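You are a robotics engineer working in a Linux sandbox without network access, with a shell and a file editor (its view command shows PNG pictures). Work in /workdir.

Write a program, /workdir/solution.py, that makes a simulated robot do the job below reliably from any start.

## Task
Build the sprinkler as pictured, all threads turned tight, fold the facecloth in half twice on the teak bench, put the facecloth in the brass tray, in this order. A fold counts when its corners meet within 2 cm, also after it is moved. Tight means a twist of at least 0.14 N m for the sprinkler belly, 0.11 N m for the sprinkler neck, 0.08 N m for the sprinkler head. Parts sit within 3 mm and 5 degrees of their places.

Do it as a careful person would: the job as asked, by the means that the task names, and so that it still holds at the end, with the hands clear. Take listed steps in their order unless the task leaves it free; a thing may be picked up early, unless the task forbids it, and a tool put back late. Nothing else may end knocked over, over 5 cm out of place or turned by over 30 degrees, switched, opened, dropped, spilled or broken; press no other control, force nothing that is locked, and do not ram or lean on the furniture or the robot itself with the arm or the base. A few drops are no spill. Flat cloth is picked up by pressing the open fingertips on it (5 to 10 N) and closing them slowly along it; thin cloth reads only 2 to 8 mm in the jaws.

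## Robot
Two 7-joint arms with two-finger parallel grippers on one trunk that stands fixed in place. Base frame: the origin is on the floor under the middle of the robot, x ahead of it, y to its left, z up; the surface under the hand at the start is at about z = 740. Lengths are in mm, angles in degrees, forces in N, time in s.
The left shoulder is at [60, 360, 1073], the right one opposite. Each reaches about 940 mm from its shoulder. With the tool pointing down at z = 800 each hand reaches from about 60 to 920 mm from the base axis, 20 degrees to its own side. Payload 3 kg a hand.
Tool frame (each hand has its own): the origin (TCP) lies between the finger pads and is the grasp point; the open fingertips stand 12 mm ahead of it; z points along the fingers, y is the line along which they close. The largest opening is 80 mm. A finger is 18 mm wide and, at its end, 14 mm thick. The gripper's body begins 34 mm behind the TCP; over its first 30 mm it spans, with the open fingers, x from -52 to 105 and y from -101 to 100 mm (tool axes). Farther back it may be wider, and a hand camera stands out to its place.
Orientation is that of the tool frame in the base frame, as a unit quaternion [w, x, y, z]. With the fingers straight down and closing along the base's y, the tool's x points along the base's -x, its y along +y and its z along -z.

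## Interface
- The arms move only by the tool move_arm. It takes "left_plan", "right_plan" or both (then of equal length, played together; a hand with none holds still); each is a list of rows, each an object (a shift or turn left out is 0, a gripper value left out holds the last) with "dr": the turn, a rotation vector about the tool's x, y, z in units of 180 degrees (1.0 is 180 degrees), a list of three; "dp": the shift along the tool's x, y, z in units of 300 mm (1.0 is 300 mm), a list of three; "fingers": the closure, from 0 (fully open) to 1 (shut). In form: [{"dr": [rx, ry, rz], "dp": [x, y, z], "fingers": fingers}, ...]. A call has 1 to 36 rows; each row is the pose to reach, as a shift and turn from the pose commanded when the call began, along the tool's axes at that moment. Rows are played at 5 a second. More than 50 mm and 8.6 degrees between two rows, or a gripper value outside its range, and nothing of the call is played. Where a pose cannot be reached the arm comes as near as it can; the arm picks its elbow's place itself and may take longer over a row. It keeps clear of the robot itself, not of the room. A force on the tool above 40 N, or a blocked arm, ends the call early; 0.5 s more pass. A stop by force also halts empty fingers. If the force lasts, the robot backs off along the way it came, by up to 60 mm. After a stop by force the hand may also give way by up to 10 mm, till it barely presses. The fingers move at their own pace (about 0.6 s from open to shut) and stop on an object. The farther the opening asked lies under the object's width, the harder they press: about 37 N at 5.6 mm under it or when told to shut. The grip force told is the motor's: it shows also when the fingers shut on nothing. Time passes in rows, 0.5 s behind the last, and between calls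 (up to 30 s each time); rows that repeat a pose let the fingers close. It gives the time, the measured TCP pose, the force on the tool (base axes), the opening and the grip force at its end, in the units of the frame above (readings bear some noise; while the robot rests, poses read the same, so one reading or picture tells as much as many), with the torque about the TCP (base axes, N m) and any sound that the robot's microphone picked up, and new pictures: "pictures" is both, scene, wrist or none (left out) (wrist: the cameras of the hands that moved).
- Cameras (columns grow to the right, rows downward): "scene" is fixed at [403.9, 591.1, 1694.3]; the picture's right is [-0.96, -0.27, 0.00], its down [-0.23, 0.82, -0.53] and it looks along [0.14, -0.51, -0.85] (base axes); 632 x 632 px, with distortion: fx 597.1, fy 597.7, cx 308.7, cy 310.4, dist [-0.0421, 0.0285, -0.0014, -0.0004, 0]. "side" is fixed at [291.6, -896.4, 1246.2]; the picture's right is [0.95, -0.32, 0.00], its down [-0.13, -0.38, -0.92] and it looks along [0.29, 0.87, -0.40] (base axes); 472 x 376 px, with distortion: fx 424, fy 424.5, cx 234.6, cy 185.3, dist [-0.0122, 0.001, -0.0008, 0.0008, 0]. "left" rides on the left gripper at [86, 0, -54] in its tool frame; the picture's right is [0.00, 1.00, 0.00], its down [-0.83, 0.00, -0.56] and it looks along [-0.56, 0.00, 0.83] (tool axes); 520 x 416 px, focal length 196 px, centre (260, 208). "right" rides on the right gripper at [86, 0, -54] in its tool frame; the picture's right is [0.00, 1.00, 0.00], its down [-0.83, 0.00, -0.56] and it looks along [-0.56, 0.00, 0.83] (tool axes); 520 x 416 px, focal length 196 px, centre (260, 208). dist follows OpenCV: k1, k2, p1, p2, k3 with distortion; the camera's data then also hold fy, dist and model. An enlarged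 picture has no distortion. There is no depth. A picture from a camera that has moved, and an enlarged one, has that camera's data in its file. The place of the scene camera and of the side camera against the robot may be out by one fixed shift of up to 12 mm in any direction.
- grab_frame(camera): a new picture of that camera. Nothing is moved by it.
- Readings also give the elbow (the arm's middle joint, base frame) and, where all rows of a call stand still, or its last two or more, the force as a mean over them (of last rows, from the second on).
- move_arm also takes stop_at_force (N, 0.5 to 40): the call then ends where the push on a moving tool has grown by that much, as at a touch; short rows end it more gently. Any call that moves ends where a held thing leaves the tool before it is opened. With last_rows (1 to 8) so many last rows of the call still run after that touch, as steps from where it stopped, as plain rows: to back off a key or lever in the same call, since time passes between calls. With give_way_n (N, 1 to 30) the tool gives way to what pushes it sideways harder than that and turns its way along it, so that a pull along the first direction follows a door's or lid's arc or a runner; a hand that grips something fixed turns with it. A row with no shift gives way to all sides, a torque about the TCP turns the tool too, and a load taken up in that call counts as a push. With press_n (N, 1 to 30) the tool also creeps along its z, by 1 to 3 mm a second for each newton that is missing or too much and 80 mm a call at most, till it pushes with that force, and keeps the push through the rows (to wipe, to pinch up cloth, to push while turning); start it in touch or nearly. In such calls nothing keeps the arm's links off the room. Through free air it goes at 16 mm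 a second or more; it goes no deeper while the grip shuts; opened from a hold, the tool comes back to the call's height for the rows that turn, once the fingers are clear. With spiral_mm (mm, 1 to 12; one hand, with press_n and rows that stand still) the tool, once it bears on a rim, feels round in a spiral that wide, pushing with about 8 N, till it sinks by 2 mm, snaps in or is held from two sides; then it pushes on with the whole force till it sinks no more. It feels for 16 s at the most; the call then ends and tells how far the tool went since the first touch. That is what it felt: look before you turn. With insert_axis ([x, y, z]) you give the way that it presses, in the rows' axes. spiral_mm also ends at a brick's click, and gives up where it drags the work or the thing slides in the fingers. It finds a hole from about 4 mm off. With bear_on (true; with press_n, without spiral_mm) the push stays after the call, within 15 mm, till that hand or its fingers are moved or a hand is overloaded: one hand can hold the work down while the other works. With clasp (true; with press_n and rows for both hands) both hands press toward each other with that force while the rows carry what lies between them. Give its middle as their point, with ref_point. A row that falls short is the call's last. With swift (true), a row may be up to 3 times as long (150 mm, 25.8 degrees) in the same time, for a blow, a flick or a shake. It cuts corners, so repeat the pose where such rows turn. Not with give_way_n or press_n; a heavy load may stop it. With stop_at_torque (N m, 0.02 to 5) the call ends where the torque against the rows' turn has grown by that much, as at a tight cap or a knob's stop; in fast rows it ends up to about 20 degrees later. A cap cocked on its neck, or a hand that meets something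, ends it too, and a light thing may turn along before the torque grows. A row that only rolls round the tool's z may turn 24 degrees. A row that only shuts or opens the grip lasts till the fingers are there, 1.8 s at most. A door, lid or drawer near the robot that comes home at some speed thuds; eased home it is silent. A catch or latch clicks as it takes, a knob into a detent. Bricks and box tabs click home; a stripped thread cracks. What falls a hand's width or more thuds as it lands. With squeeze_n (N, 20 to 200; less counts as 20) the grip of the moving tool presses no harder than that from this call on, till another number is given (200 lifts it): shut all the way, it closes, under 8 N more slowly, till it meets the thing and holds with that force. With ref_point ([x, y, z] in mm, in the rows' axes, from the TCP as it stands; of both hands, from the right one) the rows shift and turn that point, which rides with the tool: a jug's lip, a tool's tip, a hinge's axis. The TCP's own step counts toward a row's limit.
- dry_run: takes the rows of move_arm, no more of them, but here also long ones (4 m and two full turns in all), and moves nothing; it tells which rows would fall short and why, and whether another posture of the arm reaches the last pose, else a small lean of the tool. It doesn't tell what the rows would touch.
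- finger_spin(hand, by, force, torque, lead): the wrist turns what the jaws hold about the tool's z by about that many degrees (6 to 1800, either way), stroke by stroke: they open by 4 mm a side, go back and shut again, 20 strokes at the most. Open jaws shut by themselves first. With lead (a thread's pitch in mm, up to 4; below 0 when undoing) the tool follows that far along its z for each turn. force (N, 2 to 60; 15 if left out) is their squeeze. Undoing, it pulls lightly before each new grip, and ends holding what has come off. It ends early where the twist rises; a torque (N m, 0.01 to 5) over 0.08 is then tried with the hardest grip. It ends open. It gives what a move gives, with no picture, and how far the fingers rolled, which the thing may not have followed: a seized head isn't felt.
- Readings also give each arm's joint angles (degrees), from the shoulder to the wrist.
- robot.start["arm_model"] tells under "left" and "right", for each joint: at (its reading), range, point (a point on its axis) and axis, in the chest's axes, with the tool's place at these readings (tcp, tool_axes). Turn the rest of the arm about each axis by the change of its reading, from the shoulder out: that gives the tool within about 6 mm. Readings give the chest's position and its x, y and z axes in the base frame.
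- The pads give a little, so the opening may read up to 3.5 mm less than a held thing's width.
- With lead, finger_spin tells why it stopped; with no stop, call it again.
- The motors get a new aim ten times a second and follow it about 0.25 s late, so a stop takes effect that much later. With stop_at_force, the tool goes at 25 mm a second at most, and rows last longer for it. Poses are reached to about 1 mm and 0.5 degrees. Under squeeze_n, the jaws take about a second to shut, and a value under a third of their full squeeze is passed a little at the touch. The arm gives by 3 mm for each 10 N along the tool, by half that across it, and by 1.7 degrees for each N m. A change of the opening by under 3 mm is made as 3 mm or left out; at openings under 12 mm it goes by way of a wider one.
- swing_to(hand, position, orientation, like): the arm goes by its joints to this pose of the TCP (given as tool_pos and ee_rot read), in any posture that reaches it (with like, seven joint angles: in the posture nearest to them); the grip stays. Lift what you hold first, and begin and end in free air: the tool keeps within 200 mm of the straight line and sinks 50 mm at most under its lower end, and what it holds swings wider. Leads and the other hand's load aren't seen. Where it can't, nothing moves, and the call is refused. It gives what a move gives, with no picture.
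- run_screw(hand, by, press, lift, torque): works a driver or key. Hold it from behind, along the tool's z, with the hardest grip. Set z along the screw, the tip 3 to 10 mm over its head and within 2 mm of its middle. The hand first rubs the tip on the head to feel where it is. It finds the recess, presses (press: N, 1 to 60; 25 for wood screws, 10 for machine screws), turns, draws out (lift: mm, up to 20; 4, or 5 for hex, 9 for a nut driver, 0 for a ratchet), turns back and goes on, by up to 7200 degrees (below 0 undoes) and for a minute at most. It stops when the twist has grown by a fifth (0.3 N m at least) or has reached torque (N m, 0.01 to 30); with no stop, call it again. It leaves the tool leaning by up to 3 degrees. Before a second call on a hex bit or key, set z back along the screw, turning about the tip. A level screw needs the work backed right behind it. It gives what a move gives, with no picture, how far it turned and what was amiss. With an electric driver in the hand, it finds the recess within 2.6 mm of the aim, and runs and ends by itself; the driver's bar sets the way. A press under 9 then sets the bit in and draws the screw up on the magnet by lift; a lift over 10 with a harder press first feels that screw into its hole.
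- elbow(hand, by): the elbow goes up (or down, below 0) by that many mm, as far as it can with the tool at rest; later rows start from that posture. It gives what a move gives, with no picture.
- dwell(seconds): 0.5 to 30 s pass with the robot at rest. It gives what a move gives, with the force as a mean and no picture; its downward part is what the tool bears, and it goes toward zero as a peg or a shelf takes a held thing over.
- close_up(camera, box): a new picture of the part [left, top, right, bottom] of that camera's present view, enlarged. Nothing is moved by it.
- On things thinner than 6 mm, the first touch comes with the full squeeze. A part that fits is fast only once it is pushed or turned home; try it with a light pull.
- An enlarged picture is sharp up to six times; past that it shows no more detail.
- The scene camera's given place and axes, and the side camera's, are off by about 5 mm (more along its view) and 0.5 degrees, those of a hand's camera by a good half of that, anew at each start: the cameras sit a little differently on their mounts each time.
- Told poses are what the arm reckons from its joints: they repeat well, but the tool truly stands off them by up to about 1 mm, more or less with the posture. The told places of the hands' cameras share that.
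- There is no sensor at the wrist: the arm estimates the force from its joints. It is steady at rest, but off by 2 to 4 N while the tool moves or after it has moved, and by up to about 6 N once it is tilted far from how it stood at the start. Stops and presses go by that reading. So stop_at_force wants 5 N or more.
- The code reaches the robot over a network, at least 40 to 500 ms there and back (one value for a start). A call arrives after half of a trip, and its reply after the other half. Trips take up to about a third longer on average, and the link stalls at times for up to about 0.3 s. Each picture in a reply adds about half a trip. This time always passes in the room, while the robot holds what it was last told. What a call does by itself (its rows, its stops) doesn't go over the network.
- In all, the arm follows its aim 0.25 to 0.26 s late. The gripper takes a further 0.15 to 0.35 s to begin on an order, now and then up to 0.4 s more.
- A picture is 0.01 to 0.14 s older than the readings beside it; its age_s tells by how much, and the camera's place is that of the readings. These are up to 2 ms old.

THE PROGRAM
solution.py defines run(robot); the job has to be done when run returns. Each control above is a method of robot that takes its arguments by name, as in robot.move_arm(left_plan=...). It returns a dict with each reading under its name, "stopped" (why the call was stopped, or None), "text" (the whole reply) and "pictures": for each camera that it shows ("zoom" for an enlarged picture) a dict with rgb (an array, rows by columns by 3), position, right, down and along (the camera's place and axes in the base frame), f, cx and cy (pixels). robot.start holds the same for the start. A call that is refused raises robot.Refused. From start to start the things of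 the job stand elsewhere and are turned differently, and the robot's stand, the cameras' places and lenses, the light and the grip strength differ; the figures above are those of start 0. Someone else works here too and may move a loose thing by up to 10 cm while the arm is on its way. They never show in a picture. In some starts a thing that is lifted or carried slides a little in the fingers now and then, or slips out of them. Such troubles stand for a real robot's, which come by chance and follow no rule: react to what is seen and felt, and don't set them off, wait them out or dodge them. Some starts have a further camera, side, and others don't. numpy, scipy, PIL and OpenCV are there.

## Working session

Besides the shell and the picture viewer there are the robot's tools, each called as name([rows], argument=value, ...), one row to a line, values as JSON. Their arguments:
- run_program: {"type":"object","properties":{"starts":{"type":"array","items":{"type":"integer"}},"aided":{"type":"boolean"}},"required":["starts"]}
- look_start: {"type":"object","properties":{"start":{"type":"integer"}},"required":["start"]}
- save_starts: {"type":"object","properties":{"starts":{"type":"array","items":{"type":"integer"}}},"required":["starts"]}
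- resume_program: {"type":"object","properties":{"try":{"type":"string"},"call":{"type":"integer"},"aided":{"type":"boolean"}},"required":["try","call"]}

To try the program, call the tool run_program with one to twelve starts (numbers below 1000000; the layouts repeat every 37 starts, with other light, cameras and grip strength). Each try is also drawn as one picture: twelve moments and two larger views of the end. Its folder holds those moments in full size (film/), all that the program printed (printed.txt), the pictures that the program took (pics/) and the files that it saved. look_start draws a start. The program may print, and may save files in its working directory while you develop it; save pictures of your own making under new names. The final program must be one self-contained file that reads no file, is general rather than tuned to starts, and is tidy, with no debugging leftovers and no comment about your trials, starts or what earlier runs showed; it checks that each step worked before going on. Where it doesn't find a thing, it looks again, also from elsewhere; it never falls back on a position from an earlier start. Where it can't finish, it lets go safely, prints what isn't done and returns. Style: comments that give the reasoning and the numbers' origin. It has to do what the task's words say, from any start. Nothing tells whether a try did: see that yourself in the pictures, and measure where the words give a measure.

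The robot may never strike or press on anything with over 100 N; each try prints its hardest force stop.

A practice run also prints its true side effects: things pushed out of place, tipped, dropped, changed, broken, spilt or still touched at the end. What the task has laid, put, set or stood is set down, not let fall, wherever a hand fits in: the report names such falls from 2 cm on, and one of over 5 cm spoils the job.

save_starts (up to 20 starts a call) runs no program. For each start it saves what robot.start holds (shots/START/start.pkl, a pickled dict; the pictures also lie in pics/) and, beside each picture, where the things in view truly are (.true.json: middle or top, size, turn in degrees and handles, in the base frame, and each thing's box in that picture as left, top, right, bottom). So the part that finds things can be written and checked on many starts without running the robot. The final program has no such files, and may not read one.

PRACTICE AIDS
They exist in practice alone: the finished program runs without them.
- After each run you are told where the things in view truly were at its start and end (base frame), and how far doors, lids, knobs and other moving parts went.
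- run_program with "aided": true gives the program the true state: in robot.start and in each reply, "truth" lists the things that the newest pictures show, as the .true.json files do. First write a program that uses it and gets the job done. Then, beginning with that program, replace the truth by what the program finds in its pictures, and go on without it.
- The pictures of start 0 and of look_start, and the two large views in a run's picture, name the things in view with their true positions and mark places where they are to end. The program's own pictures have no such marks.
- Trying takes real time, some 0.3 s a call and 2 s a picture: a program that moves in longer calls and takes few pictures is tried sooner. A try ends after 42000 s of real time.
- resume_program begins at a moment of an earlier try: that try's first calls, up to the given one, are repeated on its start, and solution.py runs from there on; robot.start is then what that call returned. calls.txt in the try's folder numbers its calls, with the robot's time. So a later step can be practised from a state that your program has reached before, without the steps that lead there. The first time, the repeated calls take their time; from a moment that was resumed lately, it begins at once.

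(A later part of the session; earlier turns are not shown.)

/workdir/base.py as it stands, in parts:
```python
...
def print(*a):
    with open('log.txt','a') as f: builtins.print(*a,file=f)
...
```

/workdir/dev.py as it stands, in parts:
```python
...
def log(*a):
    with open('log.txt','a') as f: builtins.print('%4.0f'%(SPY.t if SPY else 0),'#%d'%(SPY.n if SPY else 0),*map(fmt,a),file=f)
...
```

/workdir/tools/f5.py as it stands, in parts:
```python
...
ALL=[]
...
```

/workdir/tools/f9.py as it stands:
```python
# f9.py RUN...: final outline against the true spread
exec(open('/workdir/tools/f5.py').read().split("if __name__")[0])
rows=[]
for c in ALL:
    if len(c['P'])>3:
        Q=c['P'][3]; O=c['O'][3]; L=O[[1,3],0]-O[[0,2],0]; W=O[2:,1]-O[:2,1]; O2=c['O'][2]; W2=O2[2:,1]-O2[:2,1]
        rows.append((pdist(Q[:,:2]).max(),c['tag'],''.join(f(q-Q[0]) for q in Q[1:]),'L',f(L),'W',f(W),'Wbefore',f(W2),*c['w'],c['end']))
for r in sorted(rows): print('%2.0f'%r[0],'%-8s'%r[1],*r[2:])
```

```bash
cd /workdir && cat src/55_scout.py; cd tools; python3 f9.py 054 056 060
```

```text
# ---------------------------------------------------------------- looking at the sprinkler
OVERVIEW = pose_at((430, 280, 1090), pitch=15)  # shows the bench from the tray to the wall
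# From the board's middle: x, y and the pitch at which the fingers hide none of the parts.
SURVEY = ((-15, -140, 15), (-100, 0, 5), (-15, 140, 15), (-60, 280, 10))
# Yaw from the arm's heading, pitch and distance. Seen from opposite sides, a camera's errors
# cancel; to measure those errors takes two distances as well.
STUDY = ((85, -10, 130), (-30, -10, 130), (-145, -10, 130))
HUNT = ((85, -10, 250), (-30, -10, 250), (-145, -10, 250))
CALIBRATION = ((90, 0, 120), (10, 0, 220), (-70, 0, 120), (-145, 0, 190))
SURE, LIKELY = 0.3, 0.25  # fitted parts score 0.4 to 0.7, and fits to the wrong thing under 0.25


class Scout:
    """Finds the sprinkler's parts with the left hand's camera and keeps the room up to date."""

    def __init__(self, arms, eyes):
        self.arms, self.eyes = arms, eyes
        self.room = None
        self.calibrated = False
        self.last_seen = {}  # where to look first for a part that goes missing

    def survey(self, built, started, attempt):
        """Looks the bench over for the foot, with the parts that are on it, and the loose parts."""
        aside = heading(137 * attempt) * min(25 * attempt, 50)  # each time from other places
        self.arms.rise('left', OVER_ALL)
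        self.arms.move('left', shifted(OVERVIEW, aside), opening=WIDE_OPEN)
        self.arms.raise_elbow('left')
        wholes = [self.eyes.whole('left')]
        board = find_board(wholes)
        # The parts start on the board or just beside it. Later they may be anywhere up to the wall.
        area = Oblong(board.centre + [-20, 90 * bool(attempt), 0], 0, (480, 700) if attempt else (420, 420))
        views = []
        for x, y, pitch in SURVEY[:4 if attempt else 3]:
            spot = np.maximum(board.centre + [x, y, 0] + aside, [350, 0, 1040])
            self.arms.move('left', pose_at(spot, pitch=pitch))
            if not views:  # from here the tray shows best
                wholes.append(self.eyes.whole('left'))
            views.append(self.eyes.closer('left', area.corners(), tiles=2))
        if not self.calibrated:
            self.find_parts(wholes, views, area, [[FOOT]])
            self.calibrate()
            for view in wholes + views:
                view.remount(self.eyes.mount['left'])
        loose = [step.shape for step in STEPS[built + started:]]
        # A small shape fits inside a large thing, so the large ones are found first.
        self.find_parts(wholes, views, area, [[STACKS[built + started]]] + [
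            [shape] for shape in loose if shape.reach > 30] + [[s for s in loose if s.reach <= 30]])

    def remember(self):
        if self.room:
            self.last_seen.update({name: part.centre for name, part in self.room.parts.items()})

    def find_parts(self, wholes, views, area, groups):
        self.remember()
        self.room = Room(Layout(wholes + views), self.arms.chain)
        search = Search(views, self.room.layout)
        log('  layout', self.room.layout.front, self.room.layout.wall)
        for shapes in groups:
            while shapes:
                part, sure = search.find(shapes, area.centre, np.r_[area.half + 30, 0], count=3)
                log('  found', part, sure)
                if sure < LIKELY:
                    break
                self.room.parts[part.shape.name] = part
                search.explain(part)
                shapes = [shape for shape in shapes if shape is not part.shape]
        if 'foot' not in self.room.parts:
            raise Mishap('the foot was not seen')

    def viewpoint(self, part, yaw, pitch, distance):
        """The pose nearest to the one asked for that is free and points the fingers at the part."""
        points = self.room.obstacles()
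        choices = itertools.product(range(-60, 61, 20), (0, 15, 30, 45), (0, 40, 80, 130, 190))
        for turn, lean, more in sorted(choices, key=lambda c: abs(c[0]) + c[1] + c[2] / 3):
            pose = pose_at(part.centre, arm_heading('left', part.centre) + yaw + turn, pitch + lean)
            pose = backed(pose, distance + more)
            if (in_reach('left', pose) and self.room.gap(pose, WIDE_OPEN, points) > 25
                    and self.room.route(stance(self.arms, 'left'), pose, WIDE_OPEN)):
                return pose
        raise Mishap(f'there was no place to see the {part.shape.name} from')

    def look_round(self, part, looks, margin=18):
        """Enlarged pictures of a part from several sides."""
        straighten(self.arms, self.room, 'left')
        wound = self.arms.pose('left')[3] - arm_heading('left', part.centre)
        views = []
        for look in looks[::1 if abs(looks[0][0] - wound) < abs(looks[-1][0] - wound) else -1]:
            travel(self.arms, self.room, 'left', self.viewpoint(part, *look), WIDE_OPEN)
            self.arms.raise_elbow('left')
            views.append(self.eyes.closer('left', part.envelope(margin)))
        return views

    def calibrate(self):
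        """Measures how the camera sits on the hand, with the foot on the board as the mark."""
        foot = self.room.parts['foot']
        # The other parts are not known yet, so the hand keeps over the tallest.
        views = self.look_round(foot, CALIBRATION)
        mount = np.zeros(6)
        foot = align(views, stack_at(foot.centre, 0), (6, 6, 0, 0), (12, 8, 6, 4, 3, 2, 1.5, 1, 0.7, 0.7), mount)
        log('  mount', mount[:3], np.degrees(mount[3:]), foot, edge_support(views, foot))
        if min(edge_support([view], foot) for view in views) < 0.45:
            raise Mishap('the foot did not stay put while it was looked at')
        self.eyes.mount['left'], self.calibrated = mount, True

    def seek(self, guess, looks, reach, least):
        """Looks for a part within reach of a guess. Returns whether it was found with that sureness."""
        name = guess.shape.name
        search = Search(self.look_round(guess, looks, reach), self.room.layout)
        for other in self.room.others(name):
            search.explain(other)
        part, sure = search.find([guess.shape], guess.centre, np.array([reach, reach, 0]),
                                 count=1 + reach // 50, known=[guess])
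        log('  study' if reach < 50 else '  hunt', part, sure)
        if sure > least:
            self.room.parts[name] = part
        return sure > least

    def hunt(self, shape):
        """Looks for a missing part patch by patch, first where it was last seen. Returns if it was found."""
        parts, middle = self.room.parts, self.room.layout.board.centre
        last = at_height(self.last_seen.get(shape.name, middle), middle[2])
        patches = [middle + [x, y, 0] for x in (-110, 110) for y in (-110, 110, 330)]
        for place in sorted([last, *patches], key=lambda place: norm(place - last)):
            with contextlib.suppress(Mishap):  # the hand may not get round a patch by the wall
                if (self.seek(Part(shape, place + UP * shape.height / 2), HUNT, 130, LIKELY)
                        and self.seek(parts[shape.name], STUDY, 22, SURE)):
                    return True
        return False

    def study(self, shape):
        """Looks closely at a loose part and returns it as it now lies."""
        name, parts = shape.name, self.room.parts
        self.remember()
        check(name in parts and self.seek(parts[name], STUDY, 22, SURE) or self.hunt(shape), f'the {name} was not seen')
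        straighten(self.arms, self.room, 'left', 80)
        return parts[name]

    def locate_stack(self, views, counts):
        """The foot with any of so many parts on it, as these pictures show it."""
        def support(stack):
            return min(edge_support([view], stack) for view in views)

        stack = max((align(views, stack_at(self.room.parts['foot'].centre, count), (8, 8, 0.5, 0),
                           windows=(12, 9, 6, 4, 3, 2, 1.5, 1, 0.7)) for count in counts), key=support)
        log('  stack', stack, stack.shape.height, [edge_support([v], stack) for v in views])
        check(support(stack) > SURE, 'the foot was not where it had been')
        return stack

    def inspect(self, built):
        """Looks at the next step's seat. Returns its part, or None if that is not there."""
        step = STEPS[built]
        whole = stack_at(self.room.parts['foot'].centre, built + 1)
        views = self.look_round(whole, STUDY)
        stack = self.locate_stack(views, (built, built + 1))
        self.room.parts['foot'] = stack_at(stack.centre, built + 1)
        seated = stack.at(step.seat + step.shape.height / 2)
        fits = [align(views, Part(step.shape, seated + UP * rise), (1, 1, 2, 3), windows=(3, 2, 1.5, 1, 0.7))
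                for rise in (0, 4, 8)]
        part = max(fits, key=lambda fit: edge_support(views, fit))
        log('  inspect', part, edge_support(views, part), part.centre - seated)
        return part if edge_support(views, part) > 0.3 else None
 7 39#650   (  3,  0)( -4, -2)(  1,  1) L (198,189) W (143,142) Wbefore (141,144) 7.2 14.1 DONE
10 9#692    ( -1, -2)( -9,  2)(  1,  4) L (196,196) W (136,142) Wbefore (138,141) 8.2 13.5 DONE
11 20#958   ( -8,  7)( -6,  2)( -2,  8) L (198,196) W (136,139) Wbefore (140,139) 8.5 17.4 DONE
11 12#1171  ( -7,  4)( -6,  4)(  4,  4) L (190,191) W (136,142) Wbefore (138,142) 8.3 15.2 DONE
11 25#892   ( 11,  0)(  1,  2)(  7,  6) L (201,195) W (143,141) Wbefore (138,144) 7.3 14.5 DONE
12 42#549   ( -2, 12)(  1, 10)(  7,  9) L (198,194) W (146,140) Wbefore (141,142) 8.2 15.2 DONE
12 18#782   ( -7,  6)(-10, -1)( -4, -6) L (195,203) W (134,142) Wbefore (146,144) 8 18 DONE
12 3#592    ( -7, -4)( -3,-12)(  2, -9) L (195,197) W (134,144) Wbefore (144,144) 9 14.9 DONE
13 34#722   ( -7,  2)( -7, -6)(  1, -8) L (194,201) W (131,142) Wbefore (142,143) 8.7 14.1 DONE
14 0#732    ( -9,  1)( -7, -7)( -1,-10) L (194,202) W (130,143) Wbefore (139,141) 8.6 16.1 DONE
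14 0#502    ( -7, 12)( -3,  8)(  3,  6) L (192,200) W (136,147) Wbefore (134,142) 7.8 14.6 DONE
15 29#641   (-11,  3)( -5, -1)(  3,  7) L (195,195) W (138,140) Wbefore (139,140) 8.4 13.6 DONE
15 48#907   ( 10, 11)( -1,  8)(  7,  6) L (198,197) W (145,142) Wbefore (146,144) 7.5 14.8 DONE
15 34#565   ( -4, 10)(-12,  5)(  1, -3) L (195,199) W (143,144) Wbefore (148,148) 8.4 13.8 DONE
15 42#763   (  5,  3)( -4,  5)(  9, -3) L (193,198) W (140,147) Wbefore (142,147) 7.9 15.2 DONE
15 60#880   (-12,  5)(-13,  1)( -8, 13) L (198,202) W (135,138) Wbefore (138,141) 8.3 16.9 DONE
16 10#717   ( -1,  0)( -5,  2)( 10, -2) L (197,193) W (141,143) Wbefore (144,142) 7.8 12.2 DONE
16 24#871   ( -2,  9)( -3,  3)(  4, -6) L (193,200) W (142,147) Wbefore (146,143) 8.4 15.6 DONE
16 20#659   (-11, 12)( -8,  9)(  0,  5) L (192,193) W (139,143) Wbefore (142,142) 8.5 16.7 DONE
16 25#674   (-12, 11)(-10,  3)(  2, 11) L (198,196) W (136,140) Wbefore (144,142) 6.9 14.9 DONE
16 39#861   (-11,  5)(-13,  3)(  3, -1) L (198,195) W (139,140) Wbefore (137,142) 6.8 13.3 DONE
17 24#645   ( -9, 10)(-10, 11)(  4,  2) L (195,199) W (137,141) Wbefore (144,143) 7.2 15.2 DONE
17 22#569   ( -6,  4)( -7,  2)( 10,  2) L (198,194) W (138,141) Wbefore (138,142) 7.3 14 DONE
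17 28#603   ( -9, 10)( -8,  0)(  6,  2) L (196,198) W (138,141) Wbefore (142,142) 8.6 16.9 DONE
17 4#561    ( -9,  9)( -4, -5)(  4, -2) L (191,199) W (139,142) Wbefore (139,143) 7.2 14 DONE
18 27#709   ( -1,  4)(-10,  8)(  7,  2) L (201,196) W (144,139) Wbefore (142,142) 7.7 18.4 DONE
18 31#764   (-10,  2)(-16,  1)(  2, -1) L (200,196) W (138,140) Wbefore (137,146) 6.4 15.5 DONE
18 31#549   (  5,-11)(  0, -7)(  7,-17) L (199,200) W (130,144) Wbefore (144,144) 11.9 14 DONE
```

```bash
cd /workdir && for s in 12 25 31; do echo == $s; grep -B7 -A9 "head is not properly" runs/060_start$s/log.txt | cut -c1-200; done; for s in 24 4; do echo == $s; grep -B4 -A1 "out of reach" runs/060_start$s/log.txt | cut -c1-250; done
```

```text
== 12
 782 #388   in hand [-0.25 0.46 0.01] 0.36 0.45
 792 #391   inserted collar [0 0] [0.4 0.06 0.48 0.07 -0.06 0.1] [1 -0.3 1.7]
 810 #402   stack foot[468 151 850] t0 az13 err[0.36 -0.89 0.13]/0 200 [0.56 0.55 0.56]
 810 #402   inspect collar[469 151 911] t1 az-169 err[0.78 -0.12 0.55]/0 0.49 [0.42 -0.23 0.43]
 824 #409   study head[478 527 753] t0 az-101 err[-0.15 0.72 0.18]/0 0.52
 832 #413   check head [-0.17 0.46 -0.06] 0.43
 840 #416   took head 0 26 [-0.05 0.28 0.02 -0.12 0.16 0.03]
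 840 #416 PRINT Sprinkler: the head is not properly in the hand.
 857 #424    ! [left hand out of reach, approached as far as the arm can: row 1]
 873 #446   layout 284 731
 873 #446   found foot[470 151 849] t0 az-67 err[1.6 -0.37 -1.3]/0 0.54
 873 #446   found head[524 586 751] t0 az34 err[-1.7 1.5 -1.5]/0 0.42
 913 #453   study head[526 585 753] t0 az-78 err[-0.36 1.2 0.36]/0 0.51
 920 #457   check head [-0.35 -0.01 -0.09] 0.57
 928 #460   took head 24.6 26 [-0.44 -0.45 0.64 0.28 0.22 -0.14]
 939 #465   stack foot[468 151 850] t0 az-177 err[0.27 -1.2 0.29]/0 200 [0.51 0.49]
 939 #466   in hand [-0.01 0.48 -2.4] 0.34 0.38
== 25
 535 #327   unwound [16 -4 -15.5 119.6 -1.3 64.3 1.1] [590.5 359 1093.6 0 0.11 0.11]
 540 #329    ! [left hand out of reach, approached as far as the arm can: row 1]
 550 #334    ! [left hand out of reach, approached as far as the arm can: row 1]
 550 #335   study head[343 236 763] t0 az61 err[0.4 0.66 0.27]/0 0.64
 550 #336   move [[[343.8 235.4 767.2 -28.6 7 0] 26.6 40.6] [499.1 441.5 757 -79.4 7 0]]
 565 #339   check head [-0.12 0.1 -0.28] 0.54
 573 #342   took head 0 26.6 [-0.72 -0.22 -0.04 0.03 -0.24 0.06]
 573 #342 PRINT Sprinkler: the head is not properly in the hand.
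 590 #370   layout 234 776
 590 #370   found foot[481 193 850] t0 az11 err[-1.4 -0.54 -0.04]/0 0.56
 590 #370   found head[398 264 762] t0 az150 err[-0.47 0.12 -0.77]/0 0.67
 622 #372    ! [left hand out of reach, approached as far as the arm can: row 1]
 631 #378   study head[398 265 763] t0 az-8 err[0.18 0.63 0.26]/0 0.64
 640 #383   check head [-0.23 -0.07 -0.24] 0.64
 647 #386   took head 24.1 26 [0.12 -0.52 0.54 -0.12 0.16 0]
 655 #391   stack foot[482 194 850] t0 az116 err[-0.07 0.89 0.16]/0 200 [0.55 0.53]
 655 #392   in hand [0.34 0.56 1.1] 1.4 0.32
== 31
 471 #287   inserted collar [0 0] [0.63 0.1 0.13 -0.34 -0.48 0.18] [0 0.3 0.4]
 486 #298   stack foot[494 292 850] t0 az-51 err[0.29 0.71 0.08]/0 200 [0.54 0.58 0.59]
 486 #298   inspect collar[495 292 910] t0 az-174 err[0.06 0.86 0.41]/0 0.47 [0.78 0.15 0.34]
 491 #301    ! [left hand out of reach, approached as far as the arm can: row 1]
 498 #306   study head[388 386 763] t0 az-37 err[0.48 0.23 0.19]/0 0.65
 509 #310   check head [0.17 0.1 -0.02] 0.64
 516 #313   took head 0 26 [0.11 -0.43 0.41 0.32 -0 0.16]
 516 #313 PRINT Sprinkler: the head is not properly in the hand.
 536 #342   layout 334 828
 536 #342   found foot[494 292 850] t0 az12 err[-0.67 0.47 0.43]/0 0.59
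 536 #342   found head[442 342 764] t0 az144 err[0.02 0.58 0.73]/0 0.68
 578 #350    ! [left hand out of reach, approached as far as the arm can: row 1]
 578 #351   study head[443 342 763] t0 az77 err[0.53 0.66 0.19]/0 0.64
 578 #352   move [[[445 339.3 769.5 -43.4 -28 0] 26.6 40.6] [529.9 480.7 759.4 -75.2 -28 0]]
 589 #355   check head [0.06 0.34 0.03] 0.53
 596 #358   took head 24.4 26.6 [-0.32 0.09 -0.34 -0.11 -0.33 0.22]
 603 #362   set down [-0.37 0.01 -0.17 -0.34 -0.06 0.07] 24.4
== 24
  68 #36   move [[[520.1 193.3 764.3 -59.8 0 0] 28.8 42.8] [579 470.5 754 -78 0 0]]
  76 #39   check collar [0.14 -0.18 -0.17] 0.62
  83 #42   took collar 28.8 28.8 [0.11 -0.17 -0.18 -0.13 0.26 -0.02]
  92 #46   set down [-0.1 -0.6 0.18 -0.25 0.09 -0.07] 28.8
 102 #52    ! [left hand out of reach, approached as far as the arm can: row 1]
 111 #57    ! [left hand out of reach, approached as far as the arm can: row 1]
 111 #58   study belly[699 233 776] t98 az121 err[0.13 -0.15 -0.3]/99 0.58
--
 232 #125     stroke [0.3 -0.4 -2.2 -240.7 0.46 -0.08] 19.6 -0.01
 243 #136     twist {} -0.03 [-0.06 -0.14 0.03 0.04 -0.09 0.02] 849.7 35.6
 248 #142     twist {} -0.03 [0.01 -0.22 -0.06 -0.03 0.1 0] 850.3 35.6
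 259 #154     twist {'press_n': 15} 0.15 [0.11 0.24 0.16 0.15 0.11 0.13] 846.2 19.6
 273 #163    ! [left hand out of reach, approached as far as the arm can: row 1]
 273 #164   stack foot[604 159 801] t0 az-83 err[0.55 -0.77 0.06]/0 102 [0.58 0.58 0.61]
 273 #164   inspect belly[604 159 816] t0 az-64 err[0.55 -0.86 0.07]/0 0.6 [0 -0.09 0.01]
 286 #170    ! [left hand out of reach, approached as far as the arm can: row 1]
 286 #171   study thimble[473 314 762] t0 az-45 err[0.46 -0.95 0.22]/0 0.52
--
 297 #178   took thimble 13.2 13 [0.42 -0.32 -0.52 0.01 -0.13 -0.22]
 309 #183   stack foot[604 159 801] t0 az-69 err[0.75 -0.84 0.21]/0 102 [0.59 0.57]
 309 #184   in hand [0.7 -0.14 0.77] 0.38 0.46
 314 #187   inserted thimble [0 0] [-0.36 -0.06 0.46 -0 -0.34 -0.12] [0.2 -1.3 2]
 327 #196    ! [left hand out of reach, approached as far as the arm can: row 1]
 332 #199    ! [left hand out of reach, approached as far as the arm can: row 1]
 332 #200   stack foot[604 160 806] t0 az29 err[0.61 -0.35 0.27]/0 112 [0.57 0.56 0.58]
--
 342 #207   move [[[580.8 236.7 768.9 -69.5 -32 0] 21.4 35.4] [717.4 534.4 779.1 -104.7 63.6 0]]
 350 #210   check neck [-0.26 -0.09 0.17] 0.55
 358 #213   took neck 21.2 21.4 [0.15 -0.05 -0.46 0.05 -0.02 0.31]
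 369 #217   set down [0.19 -0.33 -0.11 0.52 0.17 0.47] 20.8
 378 #223    ! [left hand out of reach, approached as far as the arm can: row 1]
 387 #228    ! [left hand out of reach, approached as far as the arm can: row 1]
 387 #229   study neck[719 538 794] t0 az-11 err[0.37 -0.22 0.04]/0 0.51
--
 501 #315     twist {'press_n': 15} 0.11 [0.05 0 0.18 0.13 0.08 0.23] 917.6 12
 514 #327     twist {'press_n': 18} 0.15 [0.12 0.14 0.18 0.22 0.1 0.16] 917.2 12.4
 528 #336   stack foot[605 158 850] t0 az-95 err[0.17 -0.69 0.16]/0 200 [0.58 0.62 0.58]
 528 #336   inspect neck[605 158 896] t0 az-122 err[0.18 -0.77 0.36]/0 0.6 [0.01 -0.08 0.2]
 541 #343    ! [left hand out of reach, approached as far as the arm can: row 1]
 541 #344   study collar[579 470 745] t2 az-77 err[0.07 -0.56 0.23]/0 0.54
--
 727 #469    tray err [0 0.5] 0.5
 730 #471   heap 13628 [732.5 -301 740] 66 0.99 reach inf
 735 #474    corner [734 -305.5] 60 0.91 T 1 [-1 4 3]
 746 #478   pinched right 50 z 16.9 17.4 w 8 lean 0
 769 #483    ! [right hand out of reach, approached as far as the arm can: row 1]
 775 #486   trailing [32.6 -57.4 0] 15 0.76 yaw 169.8
--
 874 #525   tail [-6.1 59.6 0] [386.1 24.6 0] 393.8 0.9 0.9 0.98 0.98 hang [1 1]
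 874 #525    T tail [[393 168 9] [396 3 9] [-1 1 3] [1 144 12]] max 427 open 0.77 top 23
 889 #530   pinched left 44 z 14.3 14.6 w 6.4 lean 0
 898 #534   pinched right 44 z 14.5 18 w 5.6 lean 0
 901 #535    ! [left hand out of reach, approached as far as the arm can: row 13 (row 13: the arm would meet the other arm; short by 18.0 mm and 0.0 degrees)]
 901 #535 PRINT Facecloth: a pose was out of reach.
 920 #543    tray err [0 0.5] 0.5
--
 975 #564    T drawn [[354 -57 3] [481 -62 4] [372 116 5] [288 11 3]] max 209 open 0.29 top 98
 986 #572   heap 14356 [690.5 -427 740] 90 0.95 reach 45
 992 #575    corner [698 -433] 87 0.76 T 3 [-33 -13 3]
1003 #579   pinched right 50 z 16.4 19.1 w 8.4 lean 0
1026 #584    ! [right hand out of reach, approached as far as the arm can: row 1]
1032 #587   trailing [74.5 -62.9 0] -45 0.92 yaw 170
--
1265 #691    T piece [[-12 30 11] [-3 20 7] [1 22 28] [-13 31 16]] max 16 open 0.26 top 46
1266 #694    tray err [-1.5 -1] 0.5
1266 #694 DONE
1266 #694 VARIANT 8
1270 #697    ! [left hand out of reach, approached as far as the arm can: row 1]
1274 #700    tray err [0 0.5] 0.5
1278 #702    ! [right hand out of reach, approached as far as the arm can: row 1]
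1282 #703   unwound [-7.5 -4 7.2 120.1 0.8 63.6 -0.5] [590.5 -360.2 1091.6 -0.12 -0.23 0.23]
--
1475 #781   unwound [-0.6 -4.2 0.6 120.3 0 63.7 0.2] [589.3 -360.9 1092.9 -0.34 -0.23 -0.11]
1476 #783   heap 23260 [563 -298 740] 66 0.95 reach 90
1482 #786    corner [561.5 -299.5] 69 0.98 T 0 [2 -0 3]
1497 #790   pinched right 50 z 14.3 15.3 w 7.2 lean 0
1520 #795    ! [right hand out of reach, approached as far as the arm can: row 1]
1526 #798   trailing [3.8 8.6 0] -10 0.98 yaw 170.5
--
1804 #919   piece [[-5 9] [188 -10] [-2 151] [198 137]] 0.98 L [193 200] W [142 147] rough 1.4
1804 #919    T piece [[-0 17 26] [-7 26 15] [-6 32 11] [-4 23 7]] max 16 open 0.27 top 45
1806 #922    tray err [0 0.5] 0.5
1806 #922 DONE
1808 #925    ! [left hand out of reach, approached as far as the arm can: row 1]
1812 #926 PRINT Done.
== 4
 225 #124     twist {} 0.07 [0.07 0.05 0.04 0.12 0.17 -0.01] 850 35.2
 237 #136     twist {'press_n': 15} 0.24 [0.43 0.24 0.09 0.03 0.32 0.32] 846.4 19.2
 253 #145   stack foot[495 116 801] t0 az-123 err[0.75 -0.15 0.2]/0 102 [0.56 0.6 0.63]
 253 #145   inspect belly[495 116 816] t0 az-155 err[0.73 -0.23 0.32]/0 0.59 [-0.02 -0.08 0.12]
 267 #152    ! [left hand out of reach, approached as far as the arm can: row 1]
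 267 #153   study thimble[353 147 753] t0 az108 err[1 -0.15 0.5]/0 0.57
--
 519 #290     twist {} -0.06 [-0.02 -0.04 0 -0.19 -0.03 -0.06] 920 28.4
 532 #302     twist {'press_n': 15} 0.24 [0.19 0.19 0.27 0.35 0.23 0.19] 918.9 12
 547 #311   stack foot[493 112 850] t0 az-167 err[0.85 0.17 0.2]/0 200 [0.58 0.57 0.6]
 547 #311   inspect neck[493 112 896] t0 az-174 err[0.72 0.14 0.28]/0 0.57 [-0.12 -0.03 0.08]
 561 #318    ! [left hand out of reach, approached as far as the arm can: row 1]
 561 #319   study collar[317 86 745] t0 az-119 err[1.1 -0.07 0.21]/0 0.57
--
 586 #332   in hand [0.4 -0.31 -0.99] 0.55 0.51
 594 #335   inserted collar [0 0] [0.07 0.15 -0.55 -0.12 -0.1 -0.06] [-0.4 0.5 -0.7]
 610 #346   stack foot[493 112 850] t0 az-128 err[0.92 -0.27 0.22]/0 200 [0.57 0.56 0.59]
 610 #346   inspect collar[493 111 911] t1 az-176 err[0.73 -0.06 0.55]/0 0.51 [-0.19 -0.78 0.33]
 626 #354    ! [left hand out of reach, approached as far as the arm can: row 1]
 626 #355   study head[383 317 755] t135 az-65 err[0.44 -0.24 -0.4]/134 0.53
--
 680 #380   move [[[521.6 373.6 759.4 -119.1 -32 0] 26.6 40.6] [515.9 372 762.9 90.9 45.1 0]]
 688 #383   check head [-0.05 0.29 -0.09] 0.55
 696 #386   took head 24 26.6 [-0.12 -0 0.19 0.13 -0.29 0.11]
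 707 #390   set down [0.08 0.14 0.36 0.08 -0.33 -0.22] 24
 716 #396    ! [left hand out of reach, approached as far as the arm can: row 1]
 724 #401   study head[517 367 753] t0 az56 err[0.79 -0.03 0.03]/0 0.57
--
1166 #615    T piece [[4 9 27] [-4 6 17] [-9 20 11] [-0 11 7]] max 17 open 0.27 top 40
1168 #618    tray err [1.5 3] 0.25
1168 #618 DONE
1168 #618 VARIANT 8
1172 #621    ! [left hand out of reach, approached as far as the arm can: row 1]
1177 #624    tray err [1.5 3] 0.25
--
1223 #638    T drawn [[396 81 10] [383 78 3] [152 -29 3] [174 -78 3]] max 273 open 0.4 top 99
1235 #646   heap 18541 [519 -360.5 740] 126 0.87 reach 45
1242 #649    corner [520.5 -360.5] 120 0.91 T 2 [0 0 3]
1261 #653   pinched right 50 z 15.2 16.2 w 6.4 lean 0
1282 #657    ! [right hand out of reach, approached as far as the arm can: row 1]
1288 #660   trailing [8.9 34.3 0] -10 0.99 yaw 169.9
--
1386 #696    T tail [[-18 114 3] [-0 2 3] [396 2 7] [368 169 10]] max 429 open 0.71 top 34
1400 #701   pinched left 44 z 15.1 15.3 w 4 lean -6
1408 #705    ! [stopped in row 5 (right hand): the held thing left the tool; the commanded pose is now the measured one]
1416 #706   pinched right 44 z 13.7 15.3 w 8 lean 0
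1420 #707    ! [left hand out of reach, approached as far as the arm can: row 15 (row 15: the arm would meet the other arm; short by 6.0 mm and 0.0 degrees)]
1420 #707 PRINT Facecloth: a pose was out of reach
1440 #715    tray err [1.5 3] 0.25
--
1647 #793    T drawn [[220 -75 3] [156 90 7] [475 -76 4] [430 5 33]] max 359 open 0.46 top 100
1660 #801   heap 21401 [447 -515 740] -150 0.83 reach 45
1666 #804    corner [448.5 -503] -150 0.81 T 1 [8 43 7]
1682 #808   pinched right 50 z 14.3 14.6 w 6.4 lean 0
1701 #812    ! [right hand out of reach, approached as far as the arm can: row 1]
1707 #815   trailing [80.8 -98.4 0] -25 0.96 yaw 110.1
```

```bash
cd /workdir && python3 - <<'P'
import glob,re,collections
Z=collections.defaultdict(list)
for f in glob.glob('runs/0[2-6]*_start*/log.txt'):
    if int(f.split('/')[1][:3])<26: continue
    for l in open(f):
        m=re.search(r'inserted (\w+) \[(.*?)\] \[(.*?)\]',l)
        if m:
            v=m[3].split(' ')[2]; Z[m[1]].append(round(float(v) if v not in('','-') else 0))
for k,v in Z.items(): print(k,sorted(collections.Counter(v).items()))
P
grep -n -B3 -A14 "^STEPS" src/*.py | cut -d- -f3- | cut -c1-140; grep -h "inserted" runs/060_start31/log.txt runs/060_start48/log.txt | cut -c1-120
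```

```text
belly [(-2, 6), (-1, 24), (0, 14), (8, 7), (9, 12)]
thimble [(-2, 1), (-1, 8), (0, 30), (1, 2), (11, 2), (12, 5), (13, 4), (14, 1), (15, 1)]
neck [(-2, 3), (0, 21), (1, 16), (2, 1), (3, 1)]
collar [(-1, 5), (0, 28), (1, 4), (2, 1)]
head [(0, 3), (1, 25), (2, 10), (3, 3), (4, 2), (5, 2), (6, 4), (8, 16)]
        return self.thread.pitch * self.thread.turns if self.thread else 0.0


src/30_shapes.py:163:STEPS = [
    Step(BELLY, 30, (70, 19), [31], Thread(1.5, 2.8, 0.17)),
    Step(THIMBLE, 88, (29, 13), [15], None),
    Step(NECK, 92, (78, 12), [80, 36], Thread(2.0, 3.0, 0.14)),
    Step(COLLAR, 155, (14, 29), [5, 7.5], None),
    Step(HEAD, 192, (16, 26), [13, 18], Thread(1.0, 2.4, 0.20)),
]


def stacked(steps):
    """The shape of the foot with these steps built on it."""
    canvas = np.zeros((400, 2300), np.uint8)  # ten cells to the mm
    for shape, seat in [(FOOT, 0)] + [(step.shape, step.seat) for step in steps]:
        cells = (shape.section + [seat + shape.height / 2, 0]) * 10
        cv2.fillPoly(canvas, [cells.round().astype(np.int32)], 1)
 146 #74   inserted belly [0 0] [-0.66 -0.68 -1 0.27 0 0.16] [-0.5 -0.7 -1]
 280 #164   inserted thimble [0 0] [0.28 -0.57 0.15 0.14 -0.15 0.33] [-0.1 -0.5 1.4]
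 332 #196   inserted neck [0 0] [0.03 -0.01 0.18 -0.11 0.16 -0.17] [0.3 0.9 -0.1]
 471 #287   inserted collar [0 0] [0.63 0.1 0.13 -0.34 -0.48 0.18] [0 0.3 0.4]
 656 #392   inserted head [0 0] [-0.29 -0.13 4.4 0.37 0.25 0.07] [0.1 -0.1 -0.6]
 660 #397   inserted head [1.4 0] [0.31 0.67 6.5 -0.2 -0.31 0.34] [1.2 0.6 1.5]
 664 #402   inserted head [0.7 1.2] [0.31 0.05 6.5 0.05 0.16 -0.17] [-0.3 1.6 0.5]
 668 #407   inserted head [-0.7 1.2] [0.41 0.25 6.4 0.05 0.17 0.16] [0.3 0.1 1]
 672 #412   inserted head [-1.4 0] [-0.59 -0.43 1.5 0.13 -0.16 0.01] [-0.3 -0.4 0.6]
 194 #101   inserted belly [0 0] [-0 0.59 -1.8 -0.05 0.23 -0.11] [-0.7 -1.9 0.9]
 446 #256   inserted thimble [0 0] [0.38 0.37 12.2 0.23 0.22 -0.27] [-1.9 -0.2 0.5]
 451 #261   inserted thimble [1.4 0] [-0.12 0.37 12.9 -0.18 -0.36 -0.29] [-1.7 -0.2 1.8]
 455 #266   inserted thimble [0.7 1.2] [0.38 -0.44 12.1 -0.18 0.02 0.16] [-1.7 -1.3 1.4]
 461 #271   inserted thimble [-0.7 1.2] [0.88 0.06 -0.53 0.39 -0.09 -0.07] [-0.5 -1.9 1.5]
 580 #330   inserted neck [0 0] [-0.54 -0.33 0.28 -0.24 -0.02 -0.16] [-0.9 -1 2.5]
 728 #425   inserted collar [0 0] [0.12 0.11 -0.97 0.17 -0.12 -0.39] [-1.1 0 2.6]
 895 #516   inserted head [0 0] [-0.15 0.21 1.4 0.12 0.02 0.16] [-0.2 -1.3 1.5]
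```

```bash
cd /workdir && cat src/70_cloth.py; sed -n 236,276p src/75_fold.py
```

```text
# ---------------------------------------------------------------- the facecloth in pictures
CLOTH_LONG, CLOTH_SHORT, CLOTH_THICK = 397.0, 280.0, 5.0  # measured from pictures
HEM_HUE = np.array([-0.22, 0.33])

Corner = namedtuple('Corner', 'tip way clear')  # `way` is the bearing that the tip points along


def cloth_measure(view):
    """Above 0 on the cloth, pink or white; below 0 on teak, brass, the floor and the green table."""
    red, blue = tint(view).transpose(2, 0, 1)
    return np.clip(np.minimum(blue - 0.22 - 0.55 * np.maximum(red + 0.1, 0), red + 0.36) / 0.035, -1, 1)


def pink_measure(view):
    """Above 0 on the pink alone, even against the red floor; 0 where glare leaves no hue."""
    red, blue = view.hue.transpose(2, 0, 1)
    pink = np.clip(np.minimum(red + blue - 0.28, 2 * blue + 0.25) / 0.12, -1, 1)
    return np.where(view.rgb[..., 0] > 250, np.maximum(pink, 0), pink)


def largest_patch(mask):
    labels = ndimage.label(ndimage.binary_opening(mask, iterations=2))[0]
    return labels == np.bincount(labels.ravel(), minlength=2)[1:].argmax() + 1


def wedge(first, last, size):
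    """Weights, on a grid of 1.5 mm, just inside and just outside the angle between two bearings."""
    near = Chart([-45] * 2, [46] * 2, 1.5).points(0.0)
    outside = (near @ np.transpose([heading(first - 90), heading(last + 90)])).max(-1)
    weight = np.abs(outside) * np.exp(-0.5 * ((outside / 3.5) ** 2 + (norm(near) / size) ** 2))
    return [np.float32(part / part.sum()) for part in (weight * (outside < 0), weight * (outside > 0))]


def find_corner(view, chart, allowed, ways, white=0.0):
    """The clearest right angle in the outline of cloth that lies flat on the bench.

    `white` is the weight given to a white hem in the corner: a fold can look like a corner too.
    """
    level = BENCH + CLOTH_THICK / 2
    drawn = chart.draw([view], cloth_measure, level)
    hem = chart.draw([view], lambda view: likeness(tint(view), HEM_HUE), level)
    corners = []
    for way in ways:
        inner, outer = wedge(way + 135, way + 225, 22)
        clear = cv2.filter2D(drawn, -1, (inner - outer) / 2)
        score = allowed * (clear + white * cv2.filter2D(hem, -1, inner)) / (1 + white / 2)
        i, j = np.unravel_index(score.argmax(), score.shape)
        corners.append(Corner(np.array([chart.x[i], chart.y[j], BENCH]), way, score[i, j]))
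    return max(corners, key=lambda corner: corner.clear)


class Edge:
    """A straight edge on the bench, with axes along it, across it to its right, and up."""

    def __init__(self, start, end):
        self.start, self.length = at_height(start, BENCH), norm((end - start)[:2])
        self.yaw = bearing(end - start)
        self.axes = np.array([heading(self.yaw), heading(self.yaw - 90), UP])

    def at(self, along, across, height=0.0):
        return self.start + np.stack(np.broadcast_arrays(along, across, height), -1) @ self.axes


def stripe_shown(view, corner):
    """How much white shows in the middle of the long edge that runs off to a corner's left.

    The stripe ends there, unless another part of the cloth lies over it.
    """
    edge = Edge(corner.tip, corner.tip + heading(corner.way + 135))
    pixels = view.project(edge.at(*np.mgrid[155:235, -45:-2], CLOTH_THICK))
    return (sample(np.float32(likeness(tint(view), HEM_HUE)), pixels) * view.shows(pixels)).mean()


def measure_piece(view, edge, length, width, height):
    """The four corners of the folded cloth that lies along an edge, if it fills them and is smooth.

    The corners come as (along, across): both on the edge's own side, then both on the other.
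    """
    along, across = np.mgrid[-50:length + 50:1.0, -50:width + 50:1.0]
    pixels = view.project(edge.at(along, across, height))
    cloth = sample(np.float32(cloth_measure(view)), pixels) * view.shows(pixels) > 0
    # Past the bench's edge the robot's grey foot may show; it has the hem's hue but is darker.
    red = sample(view.rgb[..., 0].copy(), pixels)
    cloth = largest_patch(cloth & (red > 0.62 * np.percentile(red * cloth, 80)))
    check(cloth.sum() > length * width / 2, 'it was not where it had been laid')
    cells = np.c_[along[cloth], across[cloth]]
    corners = []
    for way in np.array([(-1, -1), (1, -1), (-1, 1), (1, 1)]):
        # Each corner is where the two edges near it meet; its very tip may be round.
        outward = cells * way
        near = outward[(outward > outward[outward.sum(1).argmax()] - 45).all(1)]
        corners.append(np.percentile(near, 99, axis=0) * way)
    corners = np.array(corners)
    # Over a smooth top the shading changes by under 3 % in a mm; at a flap's edge, by over 6 %.
    # The white stripe across the cloth's middle is left out.
    shading = np.hypot(*np.gradient(cv2.GaussianBlur(sample(view.light, pixels), (0, 0), 1.5)))
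    inside = ndimage.distance_transform_edt(ndimage.binary_fill_holes(cloth)) > 35
    rough = np.percentile(shading[inside & (np.abs(along - CLOTH_LONG / 2) > 30)], 99)
    full = len(cells) / cv2.contourArea(np.float32(corners[[0, 1, 3, 2]]))
    log('  piece', corners, full, 'L', corners[[1, 3], 0] - corners[[0, 2], 0], 'W', corners[2:, 1] - corners[:2, 1], 'rough', rough * 100)
    probe('piece', edge)
    check(full > 0.93 and rough < 0.045, 'a part of it had turned over')
    return corners
        (spot, reach), self.free_corner = self.free_corner, (np.zeros(3), 0)
        if spot is None:  # the end that trailed
            spot = points[heap][(points[heap] @ heading(TRAIL_YAW)).argmin()]
        near_pink = ndimage.distance_transform_edt(~heap) * chart.step < 45  # the hem is not pink
        corner = find_corner(view, chart, level & near_pink & (norm(points - spot) < reach),
                             range(-180, 180, 6), white=0.5 * np.isinf(reach))
        log('  heap', heap.sum(), corner.tip, corner.way, corner.clear, 'reach', reach)
        if corner.clear > 0.6:
            # With its camera outside the corner, the hand has its body over the least cloth.
            yaw = np.clip(wrap(corner.way + 180 - 45) + 45, -40, 130)
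            self.go('right', leaned('right', pose_at(corner.tip + UP * 170, yaw)))
            corner = self.take_corner('right', corner, (yaw, yaw + 90 * np.sign(45.5 - yaw)))
        else:
            corner = None
        if not corner:
            self.take_top_layer(chart, heap, level)
        # Rising over the heap's middle takes the cloth up without dragging it about.
        pose = self.arms.pose('right')
        over = [leaned('right', pose_at(at_height((points[heap].mean(0) + pose[:3]) / 2, z), pose[3]))
                for z in (1000, 1180, 1260)]
        self.arms.move('right', *over, stride=25)
        return corner

    def take_top_layer(self, chart, heap, level):
        points, depth = chart.points(BENCH), ndimage.distance_transform_edt(heap) * level * chart.step
        # Held off its middle, the cloth hangs with one corner lower than the rest.
        inner = points[depth >= min(32, 0.8 * depth.max())]
        for k, opening in enumerate((40, 40, 50, 60)):
            spot = inner[(inner @ heading(TRAIL_YAW + 180 + 40 * ((self.attempt + k + 1) % 3 - 1))).argmax()]
            yaw = 70 - 45 * ((self.attempt + k) % 3)
            self.go('right', leaned('right', pose_at(spot + UP * 170, yaw)))
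            if self.pinch('right', pose_at(spot, yaw), yaw + 90, TOPMOST._replace(opening=opening)):
                return
        raise Mishap('the pinches missed it')

    def draw_out(self):
        """Takes the cloth up and draws it down along the trail line. Returns whether it is held by a corner."""
        arms, line = self.arms, self.trail_line()
        corner = self.pick_up()
        # With the held corner pointing the way, the opposite one hangs behind and comes down flat.
        yaw = np.clip(wrap(arms.pose('right')[3] + line.yaw + 10 - corner.way - 40) + 40, -85, 170) if corner else 55
```

```bash
cd /workdir/tools; cat f9.py; python3 f9.py 050 051 052 053 | cut -c1-130
```

```text
# f9.py RUN...: final outline against the true spread
exec(open('/workdir/tools/f5.py').read().split("if __name__")[0])
rows=[]
for c in ALL:
    if len(c['P'])>3:
        Q=c['P'][3]; O=c['O'][3]; L=O[[1,3],0]-O[[0,2],0]; W=O[2:,1]-O[:2,1]; O2=c['O'][2]; W2=O2[2:,1]-O2[:2,1]
        rows.append((pdist(Q[:,:2]).max(),c['tag'],''.join(f(q-Q[0]) for q in Q[1:]),'L',f(L),'W',f(W),'Wbefore',f(W2),*c['w'],c['end']))
for r in sorted(rows): print('%2.0f'%r[0],'%-8s'%r[1],*r[2:])
10 33#486   ( -1,  2)(  0,  1)(  9, -1) L (194,192) W (140,144) Wbefore (145,142) 8.6 16.9 DONE
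12 1#282    ( -2,  5)(  0,  6)( 10,  5) L (193,193) W (136,144) Wbefore (137,142) 9.8 12.9 DONE
13 33#661   ( -2, -3)( -6, -2)(  7, -2) L (196,195) W (139,143) Wbefore (139,142) 8.9 14.2 DONE
13 26#101   ( -2,  3)(  3,  0)( 11,  4) L (191,189) W (137,143) Wbefore (141,141) 8 16.2 DONE
13 26#564   ( -8,  6)( -9,  2)(  4,  3) L (196,194) W (137,141) Wbefore (139,141) 8 18.3 DONE
14 26#301   (-10,  0)( -4, -2)(  4, -3) L (193,198) W (132,144) Wbefore (142,143) 8 14.5 DONE
15 35#694   (-11, 10)( -9,  5)( -1,  5) L (195,195) W (136,145) Wbefore (142,142) 8.6 12.5 DONE
15 36#91    (-10, 11)( -6, -1)( -1,  6) L (196,200) W (136,143) Wbefore (143,143) 7.9 13.5 DONE
15 7#546    (-10, 11)( -2,  5)(  4,  6) L (193,199) W (137,148) Wbefore (143,141) 8 12 DONE
15 19#819   (-14,  6)( -7, -4)( -4,  7) L (192,197) W (139,144) Wbefore (142,141) 9.2 15.2 DONE
15 5#636    (-12,  6)( -5, -2)(  1, 12) L (193,196) W (138,145) Wbefore (142,141) 8.4 13.4 DONE
16 16#178   (-11, 11)( -2,  3)(  0, 10) L (194,197) W (135,148) Wbefore (142,146) 8.1 14.3 DONE
16 36#574   ( -9,  6)( -8,  4)(  7,  6) L (196,195) W (134,141) Wbefore (138,141) 8.3 14.9 DONE
16 23#1276  (  3,  7)( 11, -4)( 16,  1) L (186,193) W (143,148) Wbefore (141,142) 12.8 16.5 DONE
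17 21#507   ( -3, -2)( -6, -7)(  9,  0) L (196,191) W (140,142) Wbefore (140,144) 7.7 15.5 DONE
17 7#91     ( -6,  5)( -6,  3)( 10,  9) L (198,194) W (134,142) Wbefore (138,141) 8.4 12.8 DONE
17 11#755   (-10,  9)( -7,  5)( -2, 17) L (193,198) W (128,145) Wbefore (140,142) 8.4 14.2 DONE
17 1#88     ( -8, -1)( -6, -4)(  9,  3) L (196,194) W (138,142) Wbefore (140,142) 7.7 13.3 DONE
17 13#111   (  5,  1)( -5,  8)( 12,  4) L (196,194) W (137,143) Wbefore (140,143) 8 14.3 DONE
18 14#103   ( -2,  0)(  2,  5)( 15,  5) L (195,190) W (137,144) Wbefore (137,141) 8.5 12.9 DONE
18 16#409   ( -1, -3)( -2,  5)( 15,  0) L (198,192) W (140,144) Wbefore (142,141) 8.6 13.6 DONE
18 36#346   ( -3, -1)( -6,  1)( 12, -1) L (199,198) W (134,140) Wbefore (136,141) 8.5 15.7 DONE
19 2#622    ( -5,  1)( -6, -7)(  5,-15) L (194,201) W (131,139) Wbefore (146,142) 9.2 16 DONE
19 1#511    (-12,  0)( -6, -4)(  7,  4) L (195,195) W (140,140) Wbefore (142,141) 8.4 12.9 DONE
19 14#392   (  2, -4)(-11,  3)(  8,  7) L (199,193) W (136,142) Wbefore (136,144) 8.9 13.3 DONE
20 6#654    (-10,  6)( -1, -3)(  4, -8) L (192,200) W (133,145) Wbefore (147,143) 10.7 13.3 DONE
20 17#662   (-18,  9)(-12, -3)( -7, 10) L (196,202) W (134,141) Wbefore (144,140) 9 16 DONE
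20 13#309   ( -9,  0)( -3,-16)( 10, -7) L (195,198) W (148,142) Wbefore (148,143) 7.7 12.9 DONE
20 15#583   ( -5,  1)( -5,  9)( 14,  8) L (200,192) W (140,144) Wbefore (139,143) 8.8 16.2 DONE
22 13#655   (-11,  1)(  1,-17)(  6, -5) L (193,200) W (148,144) Wbefore (149,143) 7.7 12.9 DONE
22 32#537   (-15,  4)( -3,-14)(  3,  0) L (194,199) W (148,144) Wbefore (148,143) 11.6 13 DONE
23 15#85    ( -5,  6)( -4,  4)( 17,  1) L (199,196) W (137,144) Wbefore (140,144) 9 16.8 DONE
60 30#649   (-23, 21)(-30, 34)( 26, 12) L (199,198) W (137,143) Wbefore (142,143) 6.6 12.3 DONE
120 23#886   (-106,-51)(-100,-58)(-101,-64) L (228,206) W (105,139) Wbefore (145,142) 8.4 13 its layers did not
167 33#106   (-159, 24)(-166, 14)(-152, 20) L (207,197) W (129,141) Wbefore (140,144) 8 15.6 DONE
```

```bash
cd /workdir/tools; cat > f11.py <<'P'
from f5 import *
from scipy import optimize
D=[c for c in ALL if len(c['P'])>3 and c['end']=='DONE']
for name,sel in (('all',D),('slack8',[c for c in D if c['g'][0]=='8']),('slack0',[c for c in D if c['g'][0]!='8'])):
    if not sel: continue
    B=np.array([c['P'][2]-c['P'][2][0] for c in sel])[...,:2]; T=np.array([c['P'][-1]-c['P'][-1][0] for c in sel])[...,:2]
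    print(name,len(sel),'bench',B.mean(0)[1:].round(1).tolist(),B.std(0)[1:].round(1).tolist()); print('   tray',T.mean(0)[1:].round(1).tolist(),T.std(0)[1:].round(1).tolist())
    def sp(x):
        o=np.vstack([[0,0],x.reshape(3,2)]); o[2,0]=o[3,0]-o[1,0]
        return np.array([[pdist(b+o).max(),pdist(t+o).max()] for b,t in zip(B,T)])
    r=optimize.minimize(lambda x:np.exp((sp(x)-20)/3).mean()+1e-4*x@x,np.zeros(6),method='Nelder-Mead',options=dict(initial_simplex=np.vstack([np.zeros(6),2*np.eye(6)]),maxiter=3000))
    print('   best',r.x.round(1),sp(np.zeros(6)).mean(0).round(1),sp(np.zeros(6)).max(0).round(),'->',sp(r.x).mean(0).round(1),sp(r.x).max(0).round())
P
python3 f11.py 056 060
```

```text
all 28 bench [[-3.2, -3.1], [-12.1, -4.6], [-1.3, -3.2]] [[2.1, 3.3], [4.3, 5.0], [3.9, 4.5]]
   tray [[-4.6, 4.8], [-6.5, 1.7], [3.2, 0.7]] [[6.4, 5.5], [4.3, 5.5], [4.1, 6.8]]
   best [-2.9 -2.6 -0.   2.3 -1.   0.9] [14.8 14.5] [22. 18.] -> [12.9 13.9] [20. 18.]
slack8 10 bench [[-1.7, -3.2], [-15.1, -4.0], [-4.1, -4.2]] [[1.5, 2.9], [3.6, 3.1], [3.2, 4.0]]
   tray [[-0.7, 4.4], [-7.1, 2.4], [2.0, 1.1]] [[7.5, 4.3], [5.4, 2.8], [4.9, 5.8]]
   best [-3.5 -3.3 -0.   1.8  1.3  1.1] [16.2 13.6] [22. 18.] -> [12.  12.5] [17. 17.]
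slack0 18 bench [[-4.0, -3.1], [-10.4, -4.9], [0.3, -2.7]] [[1.9, 3.6], [3.6, 5.8], [3.3, 4.7]]
   tray [[-6.8, 5.1], [-6.2, 1.3], [3.9, 0.5]] [[4.3, 6.0], [3.5, 6.4], [3.3, 7.3]]
   best [-2.5 -2.6  0.   2.3 -2.3  0.9] [14.1 15. ] [21. 18.] -> [13.  14.3] [18. 17.]
```

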